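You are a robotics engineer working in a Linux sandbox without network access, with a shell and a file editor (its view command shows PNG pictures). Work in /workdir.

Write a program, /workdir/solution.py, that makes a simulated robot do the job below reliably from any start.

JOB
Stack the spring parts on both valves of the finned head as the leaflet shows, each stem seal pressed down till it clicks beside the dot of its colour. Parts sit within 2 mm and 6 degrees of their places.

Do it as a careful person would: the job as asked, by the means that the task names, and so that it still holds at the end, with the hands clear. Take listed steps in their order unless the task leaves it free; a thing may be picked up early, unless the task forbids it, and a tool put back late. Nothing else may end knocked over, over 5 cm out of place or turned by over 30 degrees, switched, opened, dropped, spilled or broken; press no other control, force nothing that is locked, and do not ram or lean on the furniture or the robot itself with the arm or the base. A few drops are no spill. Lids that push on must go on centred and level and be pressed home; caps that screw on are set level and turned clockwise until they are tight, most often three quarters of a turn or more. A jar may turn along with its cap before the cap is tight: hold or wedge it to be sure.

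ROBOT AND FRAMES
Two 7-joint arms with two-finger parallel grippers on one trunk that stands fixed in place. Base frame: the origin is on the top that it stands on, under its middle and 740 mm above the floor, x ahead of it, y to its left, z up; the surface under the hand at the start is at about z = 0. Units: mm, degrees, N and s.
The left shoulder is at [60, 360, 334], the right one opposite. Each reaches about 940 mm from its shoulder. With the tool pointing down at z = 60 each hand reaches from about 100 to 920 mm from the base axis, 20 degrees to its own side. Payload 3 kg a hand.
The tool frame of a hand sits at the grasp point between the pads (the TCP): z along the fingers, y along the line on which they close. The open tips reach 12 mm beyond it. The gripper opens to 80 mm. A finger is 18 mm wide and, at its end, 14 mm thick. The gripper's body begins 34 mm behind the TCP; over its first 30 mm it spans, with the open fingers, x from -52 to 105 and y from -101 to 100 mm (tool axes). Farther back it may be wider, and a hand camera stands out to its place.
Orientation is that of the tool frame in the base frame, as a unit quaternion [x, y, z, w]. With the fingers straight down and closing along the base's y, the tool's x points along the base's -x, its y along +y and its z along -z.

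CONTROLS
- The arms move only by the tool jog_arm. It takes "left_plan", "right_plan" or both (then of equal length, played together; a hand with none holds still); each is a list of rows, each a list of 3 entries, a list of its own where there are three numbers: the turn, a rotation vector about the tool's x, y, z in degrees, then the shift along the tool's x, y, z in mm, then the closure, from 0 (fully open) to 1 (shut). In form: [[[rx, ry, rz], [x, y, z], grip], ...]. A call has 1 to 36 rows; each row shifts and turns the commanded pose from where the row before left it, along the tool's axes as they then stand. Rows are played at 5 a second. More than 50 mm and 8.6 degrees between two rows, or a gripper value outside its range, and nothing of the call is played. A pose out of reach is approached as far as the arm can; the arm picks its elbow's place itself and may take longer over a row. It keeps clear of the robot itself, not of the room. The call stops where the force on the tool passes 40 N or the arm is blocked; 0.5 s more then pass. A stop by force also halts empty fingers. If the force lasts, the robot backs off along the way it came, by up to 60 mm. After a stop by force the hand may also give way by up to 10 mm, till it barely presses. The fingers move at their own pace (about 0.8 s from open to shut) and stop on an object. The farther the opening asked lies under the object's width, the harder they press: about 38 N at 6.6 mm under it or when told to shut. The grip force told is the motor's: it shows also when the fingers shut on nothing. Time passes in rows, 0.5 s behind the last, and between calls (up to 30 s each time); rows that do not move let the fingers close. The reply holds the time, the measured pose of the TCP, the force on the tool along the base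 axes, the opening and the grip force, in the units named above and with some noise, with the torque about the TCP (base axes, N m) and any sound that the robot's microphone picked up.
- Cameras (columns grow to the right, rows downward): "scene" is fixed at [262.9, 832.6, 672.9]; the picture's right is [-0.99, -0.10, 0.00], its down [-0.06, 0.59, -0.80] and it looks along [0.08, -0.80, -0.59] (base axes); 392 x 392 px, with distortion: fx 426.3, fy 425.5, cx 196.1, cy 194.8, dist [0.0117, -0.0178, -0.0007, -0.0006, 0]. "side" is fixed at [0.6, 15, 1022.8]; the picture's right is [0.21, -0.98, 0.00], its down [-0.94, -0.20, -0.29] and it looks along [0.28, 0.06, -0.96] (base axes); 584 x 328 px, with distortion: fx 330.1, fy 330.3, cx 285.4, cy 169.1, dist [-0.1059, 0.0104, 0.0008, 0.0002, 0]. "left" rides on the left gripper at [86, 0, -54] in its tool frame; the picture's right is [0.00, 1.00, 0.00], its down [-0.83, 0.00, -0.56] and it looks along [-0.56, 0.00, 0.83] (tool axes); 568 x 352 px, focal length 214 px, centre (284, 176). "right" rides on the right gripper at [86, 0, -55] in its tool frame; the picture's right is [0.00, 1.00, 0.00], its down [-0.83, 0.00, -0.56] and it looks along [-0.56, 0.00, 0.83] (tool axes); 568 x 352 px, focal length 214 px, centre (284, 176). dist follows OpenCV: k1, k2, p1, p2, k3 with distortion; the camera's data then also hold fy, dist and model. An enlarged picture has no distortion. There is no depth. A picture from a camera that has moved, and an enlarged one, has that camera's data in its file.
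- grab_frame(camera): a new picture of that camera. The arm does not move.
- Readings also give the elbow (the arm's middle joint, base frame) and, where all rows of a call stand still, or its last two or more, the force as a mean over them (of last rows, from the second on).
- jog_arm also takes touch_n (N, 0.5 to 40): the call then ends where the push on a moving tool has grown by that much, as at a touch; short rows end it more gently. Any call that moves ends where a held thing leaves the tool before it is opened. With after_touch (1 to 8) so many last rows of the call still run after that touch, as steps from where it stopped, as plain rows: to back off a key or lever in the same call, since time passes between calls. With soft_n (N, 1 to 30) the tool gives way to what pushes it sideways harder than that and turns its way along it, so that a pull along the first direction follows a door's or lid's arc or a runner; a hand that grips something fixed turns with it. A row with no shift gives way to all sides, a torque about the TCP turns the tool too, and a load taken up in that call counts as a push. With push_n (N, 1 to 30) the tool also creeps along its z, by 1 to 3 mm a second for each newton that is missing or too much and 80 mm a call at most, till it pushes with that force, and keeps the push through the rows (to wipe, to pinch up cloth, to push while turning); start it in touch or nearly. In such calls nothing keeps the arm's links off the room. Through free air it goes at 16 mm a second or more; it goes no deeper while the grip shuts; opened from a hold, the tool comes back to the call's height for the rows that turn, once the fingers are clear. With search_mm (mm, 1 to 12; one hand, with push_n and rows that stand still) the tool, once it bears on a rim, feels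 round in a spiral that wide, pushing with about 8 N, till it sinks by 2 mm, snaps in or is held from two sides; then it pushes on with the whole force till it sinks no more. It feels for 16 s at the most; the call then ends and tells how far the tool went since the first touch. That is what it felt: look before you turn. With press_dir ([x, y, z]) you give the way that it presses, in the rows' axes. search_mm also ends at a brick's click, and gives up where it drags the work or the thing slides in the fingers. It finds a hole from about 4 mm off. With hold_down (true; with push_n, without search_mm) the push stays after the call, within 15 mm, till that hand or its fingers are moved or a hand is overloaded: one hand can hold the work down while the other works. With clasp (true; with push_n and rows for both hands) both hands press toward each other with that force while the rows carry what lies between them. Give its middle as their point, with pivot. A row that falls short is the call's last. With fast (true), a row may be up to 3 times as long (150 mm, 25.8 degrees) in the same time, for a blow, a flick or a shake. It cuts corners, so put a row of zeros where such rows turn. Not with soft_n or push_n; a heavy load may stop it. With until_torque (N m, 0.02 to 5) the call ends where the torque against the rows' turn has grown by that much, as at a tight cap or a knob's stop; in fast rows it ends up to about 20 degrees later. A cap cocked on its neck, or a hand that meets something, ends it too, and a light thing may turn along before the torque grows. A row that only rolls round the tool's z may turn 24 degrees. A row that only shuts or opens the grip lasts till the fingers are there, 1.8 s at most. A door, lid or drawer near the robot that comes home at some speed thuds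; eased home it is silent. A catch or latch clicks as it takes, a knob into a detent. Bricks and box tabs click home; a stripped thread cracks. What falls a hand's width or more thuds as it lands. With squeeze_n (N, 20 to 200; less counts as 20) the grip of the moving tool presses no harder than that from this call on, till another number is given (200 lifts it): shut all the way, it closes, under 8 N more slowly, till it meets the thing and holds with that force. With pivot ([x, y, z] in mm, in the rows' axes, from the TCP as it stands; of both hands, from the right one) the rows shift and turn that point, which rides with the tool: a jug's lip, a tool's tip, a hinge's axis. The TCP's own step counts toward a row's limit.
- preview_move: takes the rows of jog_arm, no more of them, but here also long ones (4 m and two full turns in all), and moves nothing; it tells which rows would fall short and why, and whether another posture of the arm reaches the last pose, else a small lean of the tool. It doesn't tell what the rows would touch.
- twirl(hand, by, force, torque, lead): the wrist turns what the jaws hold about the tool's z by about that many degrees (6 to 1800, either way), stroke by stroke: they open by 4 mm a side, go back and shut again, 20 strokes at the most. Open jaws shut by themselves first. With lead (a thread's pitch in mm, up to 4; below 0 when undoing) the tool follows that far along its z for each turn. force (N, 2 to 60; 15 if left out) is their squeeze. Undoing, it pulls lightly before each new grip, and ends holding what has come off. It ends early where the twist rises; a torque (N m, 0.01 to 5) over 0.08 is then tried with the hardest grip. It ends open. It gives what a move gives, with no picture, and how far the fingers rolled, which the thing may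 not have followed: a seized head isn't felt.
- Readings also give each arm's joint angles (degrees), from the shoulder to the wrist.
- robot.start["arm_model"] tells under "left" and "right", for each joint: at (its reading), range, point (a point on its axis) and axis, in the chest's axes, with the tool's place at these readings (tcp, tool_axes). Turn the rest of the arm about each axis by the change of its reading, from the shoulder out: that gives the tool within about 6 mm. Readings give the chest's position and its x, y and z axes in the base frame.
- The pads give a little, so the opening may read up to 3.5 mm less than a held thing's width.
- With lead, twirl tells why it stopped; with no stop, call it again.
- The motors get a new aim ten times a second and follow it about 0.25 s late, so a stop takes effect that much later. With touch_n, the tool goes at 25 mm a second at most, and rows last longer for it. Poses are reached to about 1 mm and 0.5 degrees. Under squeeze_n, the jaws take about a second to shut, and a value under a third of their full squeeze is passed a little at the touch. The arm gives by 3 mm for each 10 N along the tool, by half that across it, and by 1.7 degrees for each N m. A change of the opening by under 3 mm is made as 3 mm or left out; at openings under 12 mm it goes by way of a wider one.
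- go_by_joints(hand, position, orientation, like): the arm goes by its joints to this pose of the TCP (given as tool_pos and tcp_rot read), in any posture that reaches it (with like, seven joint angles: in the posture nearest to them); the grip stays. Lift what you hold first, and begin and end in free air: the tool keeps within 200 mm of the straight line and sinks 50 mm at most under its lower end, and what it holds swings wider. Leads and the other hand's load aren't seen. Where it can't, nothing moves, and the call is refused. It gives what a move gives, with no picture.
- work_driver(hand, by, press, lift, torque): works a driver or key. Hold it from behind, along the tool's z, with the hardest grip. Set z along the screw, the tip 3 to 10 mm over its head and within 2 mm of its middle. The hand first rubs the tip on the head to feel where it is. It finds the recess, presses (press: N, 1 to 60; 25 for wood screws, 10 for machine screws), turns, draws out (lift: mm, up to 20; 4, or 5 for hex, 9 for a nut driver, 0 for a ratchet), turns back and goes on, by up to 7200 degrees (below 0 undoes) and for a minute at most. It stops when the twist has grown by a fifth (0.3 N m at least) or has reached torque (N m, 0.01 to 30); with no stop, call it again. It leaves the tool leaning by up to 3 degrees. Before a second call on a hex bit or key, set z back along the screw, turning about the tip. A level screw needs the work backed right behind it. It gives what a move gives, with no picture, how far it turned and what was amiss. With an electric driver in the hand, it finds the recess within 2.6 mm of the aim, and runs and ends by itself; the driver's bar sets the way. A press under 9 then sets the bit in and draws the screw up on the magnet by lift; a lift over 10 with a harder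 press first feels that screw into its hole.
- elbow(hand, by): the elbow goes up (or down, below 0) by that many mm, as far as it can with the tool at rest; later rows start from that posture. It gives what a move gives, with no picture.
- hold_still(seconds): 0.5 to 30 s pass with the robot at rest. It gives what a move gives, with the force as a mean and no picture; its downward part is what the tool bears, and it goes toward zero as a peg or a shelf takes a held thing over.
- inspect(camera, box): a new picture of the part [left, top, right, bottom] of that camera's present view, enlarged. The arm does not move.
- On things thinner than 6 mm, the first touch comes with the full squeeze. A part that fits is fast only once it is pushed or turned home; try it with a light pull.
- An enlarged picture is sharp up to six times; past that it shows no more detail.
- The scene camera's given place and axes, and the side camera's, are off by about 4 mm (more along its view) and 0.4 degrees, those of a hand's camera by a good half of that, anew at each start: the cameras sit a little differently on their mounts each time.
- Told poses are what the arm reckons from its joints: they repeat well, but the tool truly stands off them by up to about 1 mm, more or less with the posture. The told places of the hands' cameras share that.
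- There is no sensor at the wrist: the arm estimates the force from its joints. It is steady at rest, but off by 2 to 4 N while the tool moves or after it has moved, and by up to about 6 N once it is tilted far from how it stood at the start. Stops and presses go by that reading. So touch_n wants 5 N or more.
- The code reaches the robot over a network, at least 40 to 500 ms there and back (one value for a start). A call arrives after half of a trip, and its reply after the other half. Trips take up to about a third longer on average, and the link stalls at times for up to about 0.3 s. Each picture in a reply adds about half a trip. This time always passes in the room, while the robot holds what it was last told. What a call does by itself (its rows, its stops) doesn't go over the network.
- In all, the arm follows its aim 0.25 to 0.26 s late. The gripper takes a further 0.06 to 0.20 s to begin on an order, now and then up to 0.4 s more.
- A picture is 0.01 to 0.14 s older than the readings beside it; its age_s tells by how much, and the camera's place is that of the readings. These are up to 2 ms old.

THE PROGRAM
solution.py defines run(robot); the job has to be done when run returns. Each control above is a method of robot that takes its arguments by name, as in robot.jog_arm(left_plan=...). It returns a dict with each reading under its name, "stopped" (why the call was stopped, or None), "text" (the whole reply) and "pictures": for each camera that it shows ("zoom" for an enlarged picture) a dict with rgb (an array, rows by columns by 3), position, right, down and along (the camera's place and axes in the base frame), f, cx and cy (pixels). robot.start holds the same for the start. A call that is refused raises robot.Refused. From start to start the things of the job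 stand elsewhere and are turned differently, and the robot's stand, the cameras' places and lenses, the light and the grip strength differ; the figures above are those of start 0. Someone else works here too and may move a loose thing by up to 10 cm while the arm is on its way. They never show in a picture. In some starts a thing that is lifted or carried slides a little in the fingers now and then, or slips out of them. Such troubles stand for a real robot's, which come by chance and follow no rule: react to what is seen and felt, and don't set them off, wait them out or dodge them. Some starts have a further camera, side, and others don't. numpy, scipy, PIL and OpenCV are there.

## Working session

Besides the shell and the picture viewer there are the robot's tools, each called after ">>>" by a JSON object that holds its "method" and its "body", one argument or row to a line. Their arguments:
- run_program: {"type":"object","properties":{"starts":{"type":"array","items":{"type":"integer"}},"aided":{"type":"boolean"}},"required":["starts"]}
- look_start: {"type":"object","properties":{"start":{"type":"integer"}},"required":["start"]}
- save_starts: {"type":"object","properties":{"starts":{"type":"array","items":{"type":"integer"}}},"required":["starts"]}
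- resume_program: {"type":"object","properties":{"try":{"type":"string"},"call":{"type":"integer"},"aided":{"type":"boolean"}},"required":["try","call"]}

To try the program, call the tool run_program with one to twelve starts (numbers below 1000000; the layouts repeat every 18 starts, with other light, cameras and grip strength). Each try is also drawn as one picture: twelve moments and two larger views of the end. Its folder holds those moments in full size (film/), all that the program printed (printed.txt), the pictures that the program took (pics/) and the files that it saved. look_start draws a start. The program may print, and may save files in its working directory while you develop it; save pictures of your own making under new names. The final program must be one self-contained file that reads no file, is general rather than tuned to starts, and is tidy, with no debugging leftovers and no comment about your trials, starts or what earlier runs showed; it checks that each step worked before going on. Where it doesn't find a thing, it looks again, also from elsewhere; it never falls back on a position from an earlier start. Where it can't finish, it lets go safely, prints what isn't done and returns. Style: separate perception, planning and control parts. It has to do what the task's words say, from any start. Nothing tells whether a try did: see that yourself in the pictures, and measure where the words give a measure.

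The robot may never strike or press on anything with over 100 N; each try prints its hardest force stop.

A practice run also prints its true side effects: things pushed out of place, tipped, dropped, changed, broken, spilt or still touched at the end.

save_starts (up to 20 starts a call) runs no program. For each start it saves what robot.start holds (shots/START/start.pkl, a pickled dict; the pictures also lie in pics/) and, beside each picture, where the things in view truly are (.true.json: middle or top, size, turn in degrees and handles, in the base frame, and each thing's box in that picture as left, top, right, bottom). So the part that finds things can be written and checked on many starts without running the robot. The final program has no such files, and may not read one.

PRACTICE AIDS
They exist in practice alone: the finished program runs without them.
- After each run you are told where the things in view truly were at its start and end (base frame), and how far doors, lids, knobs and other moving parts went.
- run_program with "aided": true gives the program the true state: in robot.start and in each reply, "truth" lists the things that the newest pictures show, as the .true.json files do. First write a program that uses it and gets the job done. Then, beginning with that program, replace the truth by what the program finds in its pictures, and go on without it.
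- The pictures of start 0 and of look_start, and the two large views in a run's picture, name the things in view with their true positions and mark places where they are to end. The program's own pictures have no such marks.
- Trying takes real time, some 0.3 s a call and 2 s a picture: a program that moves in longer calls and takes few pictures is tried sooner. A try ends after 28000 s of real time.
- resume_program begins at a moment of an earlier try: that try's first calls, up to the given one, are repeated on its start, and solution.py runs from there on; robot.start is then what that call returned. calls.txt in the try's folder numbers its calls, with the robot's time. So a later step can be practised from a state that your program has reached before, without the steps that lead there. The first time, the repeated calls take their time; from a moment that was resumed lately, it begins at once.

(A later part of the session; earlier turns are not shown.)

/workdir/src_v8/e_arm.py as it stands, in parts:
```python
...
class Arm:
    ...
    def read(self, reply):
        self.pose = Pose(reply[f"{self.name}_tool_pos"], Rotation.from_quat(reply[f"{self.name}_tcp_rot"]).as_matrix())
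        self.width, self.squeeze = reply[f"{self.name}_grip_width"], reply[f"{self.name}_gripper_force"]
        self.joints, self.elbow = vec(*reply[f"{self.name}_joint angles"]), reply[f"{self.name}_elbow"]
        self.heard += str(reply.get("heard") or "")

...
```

```bash
cd /workdir && sed -n 1380,1720p solution.py
```

```text
    def move(self, *stops, **options):
        """Go through the stops. Tells whether it got there."""
        for _ in range(3 if len(stops) == 1 else 1):        # it falls short while the elbow is slow to give way
            self.play(path(self.aim, list(stops), self.side, 25 if self.held else 45), **options)
            if self.stopped:
                return False
            if norm(self.pose.p - stops[-1].p) > 3:
                self.settle()
            if norm(self.pose.p - stops[-1].p) < 8:
                return True
        return False

    def go(self, *stops, **options):
        if self.move(*stops, **options):
            return
        if self.stopped:
            raise Mishap(f"the {self.name} hand was stopped on its way")
        raise Shortfall(f"the {self.name} hand fell short")

    def way_to(self, goal, obstacles, then=(), opening=None):
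        """A clear way to the goal that the arm can follow, and go on from through further stops."""
        shape = hand_shape(opening, self.held) if opening else self.shape
        for way in ways(self.aim, goal, self.side, shape, obstacles):
            poses = path(self.aim, way + list(then), self.side, 70, 25) or [self.aim]
            stride = (len(poses) - 1) // self.ROWS + 1
            verdict = self.robot.preview_move(**self.plan(poses[(len(poses) - 1) % stride::stride]))["text"]
            if "every row is in reach" in verdict:
                return way
            if "no clear posture" in verdict:
                break
        return None

    def follow(self, way):
        """Follow a way; where it goes down among the things, by feel."""
        high = [stop.p[2] > DECK_Z + STEM_TOP + 10 for stop in way]
        last = max(np.flatnonzero(high), default=-1)
        if last >= 0:
            self.cruise(*way[:last + 1])
        if way[last + 1:]:
            self.go(*way[last + 1:], touch_n=9)

    def travel(self, goal, obstacles, then=(), opening=None):
        """Go to the goal and come to rest there, if there is a way. Tells whether it got there."""
        way = self.way_to(goal, obstacles, then, opening)
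        if way:
            self.opening = opening or self.opening
            with suppress(Shortfall):
                self.follow(way)
                self.settle()
                return True
        return False

    def shift_elbow(self, by):
        self.robot.elbow(hand=self.name, by=by)
        self.settle()

    def tuck_elbow(self):
        """Raise the elbow if it leans outward."""
        if np.prod(np.sin(np.radians(self.joints[1:3]))) > 0.2:
            self.shift_elbow(300)

    def cruise(self, *stops):
        """Go through stops in free air. Toward its own side it goes in stages, lest the elbow swing into the room."""
        if wrist_of(stops[-1])[1] * self.side > -120:
            self.go(*stops)
            return
        for stage in path(self.aim, list(stops), self.side, 130, 35):
            self.tuck_elbow()
            self.go(stage)
        self.tuck_elbow()

    def unwind(self, obstacles):
        """Roll the upper arm back: reach across with the elbow held outward, raise the elbow there, and return."""
        start = self.aim
        if self.elbow[2] > 590:
            self.shift_elbow(570 - self.elbow[2])
        if self.travel(across_pose(self.side), obstacles):
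            for _ in range(2):
                self.shift_elbow(300)
            self.travel(start, obstacles)

    def escape(self, goal):
        """Get out of a posture from which no rows lead on: rise, and go by the joints to a pose high in free air."""
        self.move(at_height(self.aim, goal.p[2]))
        self.robot.go_by_joints(hand=self.name, position=goal.p.tolist(), like=self.first_joints.tolist(),
                                orientation=Rotation.from_matrix(goal.R).as_quat().tolist())
        self.settle()
        self.check_hold()
        if norm(self.pose.p - goal.p) > 20:
            raise Mishap(f"the {self.name} arm is stuck")

    def park(self):
        """Take the hand out of the other one's way, unless it is there."""
        goal = parking_pose(self.side)
        if norm(self.pose.p - goal.p) > 20:
            self.cruise(goal)

    def settle(self):
        """Let the arm come to rest. Further moves count from where it truly is."""
        self.read(self.robot.hold_still(seconds=0.6))
        self.aim = self.pose

    def press(self, force):
        """Press down, a little deeper each time, till something clicks or it takes that force. Then ease off."""
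        for _ in range(11):
            push = self.play([self.aim.shifted(-2 * Z)])[f"{self.name}_contact_force"][2]
            if self.stopped or "snap" in self.heard or push > force:
                break
            if self.pose.p[2] - self.aim.p[2] > self.GIVE * push + 5:   # it can reach no deeper
                self.aim = self.pose.shifted(-self.GIVE * push * Z)
                break
        self.play([at_height(self.aim, self.pose.p[2])])

    def feel_round(self, goal):
        """The held part has caught on an edge: try round about where it goes down. Gives the goal under that spot."""
        level = self.pose.p[2]
        for radius, count in ((0.9, 6), (1.8, 9)):
            for aside in circle(radius, 0, count)[0]:
                over = at_height(goal.shifted(aside), level + 2)
                self.play([at_height(self.aim, level + 2), over])
                self.play(path(over, [over.shifted(-7.5 * Z)], self.side, 1.5), touch_n=10)
                if self.pose.p[2] < level - 2.2:
                    return goal.shifted(aside)
        raise Mishap(f"the {self.held.kind.name} is caught on an edge")

    def set_jaws(self, opening):
        self.opening = min(opening, FULL_OPENING)
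        self.play([self.aim] * 2)

    def squashes(self, kind):
        """Whether the part between the fingers gives way to them: it is soft, and has no peg in it."""
        return kind.soft and self.width < 2 * kind.shape.radius - 1.1

    def tighten(self, kind):
        """Shut the fingers all the way, unless that would crush the part."""
        if self.opening and not self.squashes(kind):
            self.set_jaws(0)
            self.settle()

    def grip(self, part, square=True):
        """Shut the fingers on the part. They centre it, and square it if it is nearly so."""
        kind, pose, before = part.kind, self.pose.inv() @ part.pose, self.opening
        axis = unit(pose.axis * (1, 0, 1)) if square else pose.axis
        held = Part(kind, Pose(pose.p * (1, 0, 1), swing(pose.axis, axis) @ pose.R))
        width = 2 * kind.shape.radius if square else kind.shape.height
        self.set_jaws(width - 2.5 if kind.soft else 0)
        self.settle()
        self.tighten(kind)
        if not self.grips(held):
            self.set_jaws(before)
            raise Mishap(f"the fingers missed the {kind.name}")
        self.held, self.mishaps = held, 0

    def feel_way(self, *stops):
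        """Go gently through the stops, and creep over the last bit; a touch just short of the end will do.

        The force is only an estimate, so a touch on the way has to be felt twice.
        """
        goal = stops[-1]
        if all(self.move(stop, touch_n=8) or self.move(stop, touch_n=8)
               for stop in (*stops[:-1], goal.shifted(-3 * goal.axis))):
            self.settle()
            self.play(path(self.aim, [goal], self.side, 0.6), touch_n=8)
        short = (goal.p - self.pose.p) @ goal.axis
        if norm(self.pose.p - goal.p) > 2.5:
            raise Mishap(f"the {self.name} hand met something")
        if short > 0.6:                         # fingers that rest on something can't shut
            self.move(self.aim.shifted(-(0.4 + (self.aim.p - self.pose.p) @ goal.axis) * goal.axis))

    def let_go(self):
        held, self.held = self.held, None
        self.set_jaws(max(self.width, 2 * half_width(held)) + 8)

    def view(self, picture, screens):
        hand = [(Boxes(finger_boxes(self.width)), self.pose)]
        return View(picture, self.correction or Pose(), self.cast, hand + screens)

    def look(self):
        return self.view(self.robot.grab_frame(camera=self.name)["pictures"][self.name], [])

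    def zoom(self, point, radius, screens):
        """An enlarged view of what lies within the radius of the point, or None if it is out of sight."""
        whole = self.robot.start["pictures"][self.name]
        size = vec(*np.shape(whole["rgb"])[1::-1])
        q = (self.pose @ self.mount).inv() @ point
        middle = vec(whole["cx"], whole["cy"]) + whole["f"] * q[:2] / max(q[2], 1.0)
        if np.any(middle < 0) or np.any(middle > size):
            return None
        half = size / 2 * np.clip(2 * radius * whole["f"] * norm(q) / q[2] ** 2 / size[1], 1 / 6, 1)
        middle = np.clip(middle, half, size - half)
        reply = self.robot.inspect(camera=self.name, box=[*(middle - half), *(middle + half)])
        return self.view(reply["pictures"]["zoom"], screens)


class Lookout:
    """Aims the cameras and keeps the scene up to date."""

    def __init__(self, scene):
        self.scene = scene
        self.overviews = {}                     # by arm and pose: a view with no part astray, and the parts in it

    def sight_head(self, arm, guess, reach):
        """A view of the head's deck, and the head's pose if it is within reach of the guess."""
        screens = [(part.kind.shape, guess @ part.pose) for part in self.scene.stacked]
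        if arm.held:
            screens.append((arm.held.kind.shape, arm.pose @ arm.held.pose))
        view = arm.zoom(guess.p, 58 + reach / 2, screens)
        if arm.correction:
            return view, view and fit_head(view, at_height(guess, DECK_Z), reach, 1.0)
        return view, view and fit_head(view, guess, reach, 3.0)

    def track_head(self, arm, reach=8):
        view, head = self.sight_head(arm, self.scene.head, reach)
        if not head:
            raise Mishap("the head isn't where it was")
        self.scene.head = head
        return view, head

    def sight(self, arm, kind, guesses, reach, doubt, screens, least=0.45, either_way_up=False):
        """The pose of a part of this kind near the guesses, or None."""
        places = np.array([guess.p for guess in guesses])
        view = arm.zoom(places.mean(0), kind.shape.extent + reach + norm(np.ptp(places, axis=0)) / 2, screens)
        if not view:
            return None
        fit = locate(kind.shape, guesses, view, reach, doubt)
        if either_way_up:
            fit = right_side_up(kind.shape, fit.pose, [view])
        return recognised(kind, fit, [view], least, kind.least_tint)

    def sight_again(self, arm, part):
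        """The pose of a loose part, if it is still about where it was."""
        guesses = spun(part.kind.shape, part.pose)
        pose = self.sight(arm, part.kind, guesses, 8, ON_ITS_LEVEL, self.scene.screens(but=part), 0.35)
        return pose and Pose(pose.p, part.pose.R)

    def sight_offered(self, arm, giver):
        """The pose of the part that the other hand holds out, or None."""
        part = giver.held.carried(giver.pose)
        return self.sight(arm, part.kind, spun(part.kind.shape, part.pose), 6, leeway(1.5, 3),
                          [(Boxes(finger_boxes(giver.width)), giver.pose)], 0.3)

    def sight_on_valve(self, arm, kind, colour):
        """The pose of a part of this kind on the valve, in its place or somewhat higher, or None."""
        guesses = [pose for rise in (0, 6, 12)
                   for pose in spun(kind.shape, Pose(self.scene.on_valve(colour, kind.place + rise)))]
        return self.sight(arm, kind, guesses, 4, leeway((0.2, 0.2, 4), 3), self.scene.screens(), either_way_up=True)

    def track_held(self, arm):
        """Note where the held part is now. Tells whether it sits otherwise than was thought."""
        kind, before = arm.held.kind, arm.pose @ arm.held.pose
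        shape = Squashed(kind.shape, arm.held.pose.R[1], arm.width + 0.3) if arm.squashes(kind) else kind.shape
        guesses = [guess for tilt in (0, -8, 8, -16, 16)
                   for guess in spun(shape, before.turned(arm.pose.R[:, 1] * tilt))]
        view = arm.zoom(before.p, shape.extent + 6, self.scene.screens())
        fit = locate(shape, guesses, view, 8, leeway((0.6, 0.5, 4), (1, 5, 1), arm.pose.R))
        fit = right_side_up(shape, fit.pose, [view])
        moved = norm(fit.pose.p - before.p) > 1.5 or angle_between(fit.pose.axis, before.axis) > 2.5
        if fit.score < max(0.4, agreement(shape, before, view) + 0.05 * moved):
            return False
        arm.held = Part(kind, arm.pose.inv() @ Pose(fit.pose.p, fit.pose.R if moved else before.R))
        return moved

    def aim(self, arm, pose):
        """Take the hand to a pose to look from. Tells whether there was room, and it got there."""
        obstacles = self.scene.obstacles()
        room = not is_cramped(wrist_of(pose), arm.side) and clearance(arm.shape, [pose], obstacles) > 15
        return room and arm.travel(pose, obstacles)

    def find_head(self, arm, view):
        heads = (self.sight_head(arm, guess, 12)[1] for guess in head_guesses(view, self.scene.leaflet)[:4])
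        return next(filter(None, heads), None)

    def spots(self, view, cue, kind):
        return likely_spots(view, cue, kind, self.scene.head, self.scene.leaflet, self.scene.parts())

    def stray_spots(self, arm, view, kind, overview):
        """Where a part of this kind may be that has left its peg, the likeliest first."""
        spots, likeness = [self.scene.handled[kind]], view.likeness(kind)
        if overview:
            earlier, parts = overview
            spots += self.spots(view, view.change(earlier, parts + self.scene.parts()), kind)[:2]
        spots += self.spots(view, likeness, kind)[:3]
        spots += [self.scene.on_valve(colour, kind.place + 6) for colour in VALVES]
        spots += self.spots(view, 2 * likeness * view.detail(), kind)[:2]
        return [spot for spot in spots if spot[1] * arm.side > -170]

    def find_stock(self, arm, view, kind, count):
        """Look for parts of this kind that stand on their pegs, till the scene has count of them."""
        scene = self.scene
        for spot in self.spots(view, view.likeness(kind), kind)[:7]:
            free = all(norm((part.pose.p - spot)[:2]) > part.kind.shape.radius for part in scene.loose)
            if free and spot[2] < DECK_Z and len(scene.of_kind(kind)) < count:
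                pose = self.sight(arm, kind, spun(kind.shape, Pose(spot)), 12, ON_ITS_LEVEL, scene.screens())
                if pose:
                    scene.loose.append(Part(kind, at_height(settled(kind.shape, pose), kind.stock_z)))

    def find_trays(self, arm):
        """Look for each tray where it was, then under its parts."""
        scene = self.scene
        for tray in TRAYS:
            for guess in filter(None, [scene.trays.get(tray)] + tray_guesses(tray, scene.loose)[:2]):
                view = arm.zoom(guess.p, 115, scene.screens())
                fit = view and locate(tray, [guess], view, 5, leeway((5, 5, 0.01), 0.01))
                if fit and fit.score > 0.5:
                    scene.trays[tray] = fit.pose
                    break

    def examine(self, arm, kind, spot):
        """Look for a part of this kind near the spot, however it lies, from near and from two sides."""
        scene, views, lines = self.scene, [], []
        for pose, line in close_up_poses(scene, spot, arm.side, arm.mount.p):
            if len(views) < 2 and all(angle_between(line, other) > 35 for other in lines) and self.aim(arm, pose):
                views.append(arm.zoom(spot, kind.shape.extent + 22, scene.screens()))
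                views[-1].heed_only(kind)
                lines.append(line)
        for _ in range(3 if len(views) == 2 else 0):
            fit = pin_down(kind.shape, spot, views, lambda point: scene.room_for(kind, point))
            twin = scene.twin(Part(kind, fit.pose))
            if not twin:
                if recognised(kind, fit, views, 0.4, kind.sure_tint):
                    scene.loose.append(Part(kind, settled(kind.shape, fit.pose)))
                return
            for view in views:
                view.blot_out(view.edge_field, twin.points)

    def survey(self, arm, wanted):
        """Find the leaflet, the head and the wanted parts: a list of kinds, the next one first."""
        scene, leaflet, head, examined = self.scene, None, None, []

        def missing(kind):
            return len(scene.of_kind(kind)) < wanted.count(kind)

        for number, pose in enumerate(survey_poses()):
            if not self.aim(arm, pose):
                continue
            view = arm.look()
            leaflet = leaflet or find_leaflet(view)
            scene.leaflet = leaflet or scene.leaflet
            head = head or scene.leaflet and self.find_head(arm, view)
            if not head:
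```

```bash
cd /workdir && sed -n 1720,2013p solution.py
```

```text
            if not head:
                continue
            scene.head = head
            if not wanted:
                return
            for kind in sorted(set(wanted) - set(scene.handled), key=lambda kind: -kind.shape.extent):
                self.find_stock(arm, view, kind, wanted.count(kind))
            self.find_trays(arm)
            kind = wanted[0]
            if kind in scene.handled and not arm.held:
                for spot in self.stray_spots(arm, view, kind, self.overviews.get((arm, number))):
                    if missing(kind) and all(norm(spot - other) > 12 for other in examined):
                        examined.append(spot)
                        self.examine(arm, kind, spot)
            if arm.held or not missing(kind):
                self.overviews[arm, number] = view, scene.parts()
                return
        if not head or not scene.of_kind(wanted[0]):
            raise Mishap(f"the {wanted[0].name if head else 'head'} can't be found")

    def calibrate(self, arm):
        """Learn where the camera truly sits, by looking at the head from several sides."""
        sightings = []
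        for group in calibration_poses(self.scene, arm.side):
            if any(self.aim(arm, pose) for pose in group):
                sightings.append(self.track_head(arm, 20))
        if len(sightings) < 4:
            raise Mishap("the head can't be seen from enough sides")
        correction, misfit = calibrate(sightings)
        if misfit > 0.7 * (1 + arm.mishaps):    # a misfit that stays is the arm's own
            raise Mishap("the head moved while it was looked at")
        arm.correction = correction


class Job:
    """The leaflet's steps, one part at a time, each with the arm that reaches across to it."""

    MOVES, MISHAPS = 60, 11                     # the most that one step may take

    def __init__(self, robot):
        self.robot = robot
        self.arms = [Arm(robot, name) for name in ("left", "right")]
        self.arm = self.arms[0]                 # the working one; the other is parked
        self.scene = Scene()
        self.lookout = Lookout(self.scene)
        self.todo = list(STEPS)
        self.surveyed = self.clicked = False

    @property
    def other(self):
        return next(arm for arm in self.arms if arm is not self.arm)

    def do(self):
        for arm in self.arms:
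            arm.move(at_height(arm.aim, 420))
        while self.todo:
            self.do_step(*self.todo[0])
            self.todo.pop(0)

    def do_step(self, kind, colour):
        """Make one move after another till a part of this kind is seen in its place on that valve."""
        self.scene.tried, self.clicked, mishaps = [], False, 0
        for _ in range(self.MOVES):
            try:
                self.advance(kind, colour)
            except (Mishap, self.robot.Refused) as mishap:
                print(f"Looking again: {mishap}")
                self.surveyed, mishaps = False, mishaps + 1
                self.arm.mishaps += 1
                self.arm.shortfalls += isinstance(mishap, Shortfall) and bool(self.arm.held)
            if self.tick_off(kind, colour):
                return
            if mishaps > self.MISHAPS:
                break
        raise Mishap(f"the {kind.name} can't be brought home")

    def advance(self, kind, colour):
        """Make the one move that comes next, as things stand."""
        held = self.arm.held
        self.other.park()
        if not all(arm.correction for arm in self.arms):
            self.calibrate()
        elif not (self.surveyed and (held or self.scene.of_kind(kind))):
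            self.survey()
        elif not held:
            self.fetch(kind, colour)
        elif self.arm.mishaps > 1:              # the part may have shifted in the fingers unseen
            self.set_down()
        elif is_stackable(held):
            self.stack(colour)
        elif not (is_passable(held) and self.hand_over()):
            self.set_down()

    def tick_off(self, kind, colour):
        """Tells whether a part of this kind is home on that valve, and notes it as stacked."""
        scene = self.scene
        for part in scene.of_kind(kind):
            if scene.is_home(part, colour) and (self.clicked or kind not in SEALS.values()):
                scene.loose.remove(part)
                scene.stacked.append(part.carried(scene.head.inv()))
                return True
        return False

    def withdraw(self):
        """Take the working hand up and away from the things, and its arm into a plain posture."""
        arm, obstacles, goal = self.arm, self.scene.obstacles(), survey_poses()[0]
        if arm.aim.p[2] < DECK_Z + 100:
            arm.move(arm.aim.shifted(Z * 55))
        if not arm.travel(goal, obstacles):
            arm.escape(goal)
        if arm.is_wound:
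            arm.unwind(obstacles)

    def change_arms(self):
        self.withdraw()
        self.arm.park()
        self.arm = self.other

    def calibrate(self):
        if self.arm.correction:
            self.change_arms()
        self.withdraw()
        self.lookout.survey(self.arm, [])
        self.lookout.calibrate(self.arm)

    def survey(self):
        """Look the table over. If that fails, it is the other hand's turn: it sees things from another side."""
        self.withdraw()
        wanted = [kind for kind, _ in self.todo]
        try:
            self.lookout.survey(self.arm, wanted[1:] if self.arm.held else wanted)
        except Mishap:
            if not self.arm.held:
                self.change_arms()
            raise
        self.surveyed = True

    def approach(self, kind, colour):
        """Bring a hand over a part of this kind. Gives the part and the grasp."""
        scene, valve = self.scene, self.scene.on_valve(colour, 0)
        for part in scene.of_kind(kind):
            costs = {arm: arm_cost(arm.side, part.pose.p, valve) + 250 * arm.shortfalls - 100 * (arm is self.arm)
                     for arm in self.arms}
            for arm in sorted(costs, key=costs.get):
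                if arm is not self.arm and grasps(scene, part, arm.side):
                    self.change_arms()
                    self.survey()
                for grasp in grasps(scene, part, arm.side) if arm is self.arm else []:
                    scene.tried.append(grasp.tool)
                    if arm.travel(grasp.lead_in[0], scene.obstacles(), grasp.lead_in[1:], grasp.opening):
                        return part, grasp
                    scene.tried.pop()
        scene.loose.clear()
        raise Mishap(f"no hand can get at the {kind.name}")

    def fetch(self, kind, colour):
        """Take up a part of this kind for that valve, after a last look at it from near."""
        part, grasp = self.approach(kind, colour)
        arm, scene = self.arm, self.scene
        pose = self.lookout.sight_again(arm, part)
        scene.handled[kind] = part.pose.p
        if not pose:
            scene.loose.clear()
            raise Mishap(f"the {kind.name} isn't where it was")
        scene.loose.remove(part)
        stops = [stop.shifted(pose.p - part.pose.p) for stop in grasp.lead_in[1:]]
        arm.feel_way(*stops)
        arm.grip(grasp.held.carried(stops[-1]), not is_askew(grasp.held))
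        arm.move(arm.aim.shifted(Z * 55))
        if arm.pose.p[2] < stops[-1].p[2] + 30:
            raise Mishap(f"the {kind.name} can't be lifted")

    def set_down(self):
        """Lower the held part by feel onto the table, where it can be taken in a better way."""
        arm, scene = self.arm, self.scene
        for tool in resting_places(scene, arm.held, arm.side):
            if arm.travel(tool.shifted(Z * 50), scene.obstacles(), [tool]):
                arm.move(tool.shifted(-Z), touch_n=7)
                scene.handled[arm.held.kind] = arm.pose @ arm.held.pose.p
                arm.let_go()
                self.surveyed = False
                return
        raise Mishap(f"there is no room to set the {arm.held.kind.name} down")

    def meet(self, giver, taker):
        """Hold the part out before the other hand. Tells whether both got there."""
        obstacles, opening = self.scene.obstacles(), 2 * giver.held.kind.shape.radius + 12
        self.withdraw()
        for give, take in meetings(giver.held, giver.side):
            near = take.shifted(-50 * take.axis)
            if giver.travel(give, obstacles) and taker.travel(near, obstacles, [take], opening):
                return True
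        return False

    def hand_over(self):
        """Let the other hand take the held part the right way up. Tells whether it could."""
        giver, taker, kind = self.arm, self.other, self.arm.held.kind
        try:
            pose = self.meet(giver, taker) and self.lookout.sight_offered(taker, giver)
            if pose:
                take = Pose(pose.p - kind.take * taker.aim.axis, taker.aim.R)
                taker.feel_way(take.shifted(-25 * take.axis), take)
                taker.grip(Part(kind, pose))
                giver.let_go()
                self.arm = taker
            return bool(pose)
        finally:
            idle = self.other
            idle.move(idle.aim.shifted(-70 * idle.aim.axis))
            idle.park()
            self.withdraw()

    def carry(self, colour):
        """Bring the held part over the valve. Gives the tool's yaw there."""
        arm, scene, kind = self.arm, self.scene, self.arm.held.kind
        for yaw in place_yaws(scene, arm.held, colour, arm.side):
            over, home = (holding_at(arm.held, scene.on_valve(colour, height), yaw)
                          for height in (hover_height(kind), release_height(arm.held)))
            if arm.travel(over, scene.obstacles(), [home]):
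                return yaw
        raise Shortfall(f"there is no way to the valve for the {kind.name}")

    def lower(self, holding):
        """Take the held part down the valve by feel. holding(height) is the tool's pose on the way."""
        arm, kind = self.arm, self.arm.held.kind
        arm.go(holding(hover_height(kind)), holding(kind.entry + 4), touch_n=7)
        arm.settle()
        arm.go(holding(kind.entry + 3))
        if arm.opening:
            arm.move(holding(kind.entry - 4), touch_n=7)
        goal = holding(release_height(arm.held))
        for attempt in range(4):
            if attempt > 1:
                goal = arm.feel_round(goal)
            arm.tighten(kind)
            if arm.move(goal, touch_n=14) or arm.pose.p[2] < goal.p[2] + kind.drop:
                return
        raise Mishap(f"the {kind.name} doesn't go on")

    def click(self, colour, yaw):
        """Press the held seal till it clicks. That takes a firm grip, upright and high on the seal."""
        arm, kind = self.arm, self.arm.held.kind
        for force, regrip in ((31, False), (33, True), (33, True)):
            if "snap" in arm.heard:
                break
            if regrip:
                seal = Part(kind, Pose(self.scene.on_valve(colour, kind.place + 3)))
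                arm.let_go()
                arm.go(tool_pose(seal.pose.p + kind.hold * Z, yaw), touch_n=8)
                arm.grip(seal)
            arm.tighten(kind)
            arm.press(force)
        self.clicked = "snap" in arm.heard
        if not self.clicked:
            raise Mishap(f"the {kind.name} didn't click")

    def stack(self, colour):
        """Put the held part on the valve, and see that it is in its place."""
        arm, scene, kind = self.arm, self.scene, self.arm.held.kind
        yaw = self.carry(colour)
        self.lookout.track_head(arm)
        if self.lookout.track_held(arm):
            return
        scene.handled[kind] = scene.on_valve(colour, kind.place)
        arm.heard = ""
        self.lower(lambda height: holding_at(arm.held, scene.on_valve(colour, height), yaw))
        if kind in SEALS.values():
            self.click(colour, yaw)
        arm.let_go()
        arm.go(at_height(arm.aim, DECK_Z + 100))
        arm.settle()
        self.lookout.track_head(arm)
        pose = self.lookout.sight_on_valve(arm, kind, colour)
        if not pose or not scene.is_home(Part(kind, pose), colour):
            raise Mishap(f"the {kind.name} isn't seen in its place")
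        scene.loose.append(Part(kind, pose))

    def finish(self):
        """Leave nothing in the fingers, and take the hand away."""
        for move in (self.withdraw, self.set_down, self.withdraw) if self.arm.held else (self.withdraw,):
            with suppress(Mishap, self.robot.Refused):
                move()


def run(robot):
    """Do the job, or tell what is left of it."""
    job = Job(robot)
    try:
        job.do()
    except (Mishap, robot.Refused) as trouble:
        print(f"Giving up: {trouble}. Not done:",
              ", ".join(f"{kind.name} by the {colour} dot" for kind, colour in job.todo))
    finally:
        job.finish()
```

```bash
cd /workdir && tail -c 200 src/d_plan.py | cat -A | tail -4; head -3 src/e_arm.py | cat -A | cut -c1-60
python - <<'E'
import re
p='src/e_arm.py'; s=open(p).read()
d=open('src/d_plan.py').read()
if not (d+s[:5]).count('\n\n\n# ='): pass
s='\n\n'+s.lstrip('\n'); d=d.rstrip('\n')+'\n'
open(p,'w').write(s); open('src/d_plan.py','w').write(d)
E
./mk.sh final
python - <<'E'
import ast,re,collections
src=open('/workdir/solution.py').read()
t=ast.parse(src)
names=collections.Counter(re.findall(r'[A-Za-z_][A-Za-z_0-9]*',src))
defs=set()
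for n in ast.walk(t):
    if isinstance(n,(ast.FunctionDef,ast.ClassDef)): defs.add(n.name)
    elif isinstance(n,ast.Name) and isinstance(n.ctx,ast.Store): defs.add(n.id)
    elif isinstance(n,ast.Attribute) and isinstance(n.ctx,ast.Store): defs.add(n.attr)
    elif isinstance(n,(ast.Import,ast.ImportFrom)):
        for a in n.names: defs.add(a.asname or a.name)
print('single use:',[d for d in defs if names[d]<2])
# unused args / locals per function
for f in ast.walk(t):
    if isinstance(f,ast.FunctionDef):
        loads={n.id for n in ast.walk(f) if isinstance(n,ast.Name) and isinstance(n.ctx,ast.Load)}
        stores={n.id for n in ast.walk(f) if isinstance(n,ast.Name) and isinstance(n.ctx,ast.Store)}|{a.arg for a in f.args.args}
        un=[s for s in stores-loads if s not in('self','_')]
        if un: print(f.name,f.lineno,un)
print([ (i+1,l) for i,l in enumerate(src.splitlines()) if re.search(r'open\(|pickle|truth|TODO|debug|trace|\bstart \d|trial',l)])
print('trailing ws',sum(l!=l.rstrip() for l in src.splitlines()), 'long', sum(len(l)>120 for l in src.splitlines()))
E
grep -n -B3 "^# =====" solution.py | head -70; md5sum solution.py
```

```text
(0, 35, -35)]$
    first, middle, last = (0, 20, 40, 60), (100, 80, 120), (175, 155, 195, 135)$
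    return [group(260, first), group(260, last), group(105, last), group(105, middle), group(105, first)]$
$
# ==========================================================
# Control$
2014 solution.py
single use: ['__matmul__', 'run']
edges 163 ['up']
skin 174 ['eye']
edges 287 ['eye', 'up']
edges 368 ['eye', 'up']
[]
trailing ws 0 long 0
18-from scipy.spatial.transform import Rotation
19-
20-
21:# ======================================================================================
22-# Geometry
23:# ======================================================================================
--
107-        return Pose(self.p, self.R * (1, -1, -1))
108-
109-
110:# ======================================================================================
111-# Models. Each shape tells which points are inside it and which edges it shows to an eye,
112-# both in its own frame.
113:# ======================================================================================
--
381-STEPS = [(kind or SEALS[colour], colour) for kind in (SEAT, None, INNER, OUTER, RETAINER) for colour in VALVES]
382-
383-
384:# ======================================================================================
385-# Perception
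386:# ======================================================================================
--
839-    return Pose(x[:3], turn(x[3:6])), float(np.sqrt(np.mean(misfits(x) ** 2)))
840-
841-
842:# ======================================================================================
843-# Planning
844:# ======================================================================================
--
1296-    return [group(260, first), group(260, last), group(105, last), group(105, middle), group(105, first)]
1297-
1298-
1299:# ======================================================================================
1300-# Control
1301:# ======================================================================================
433b4b9d17731dda2fee578a6c8010db  solution.py
```

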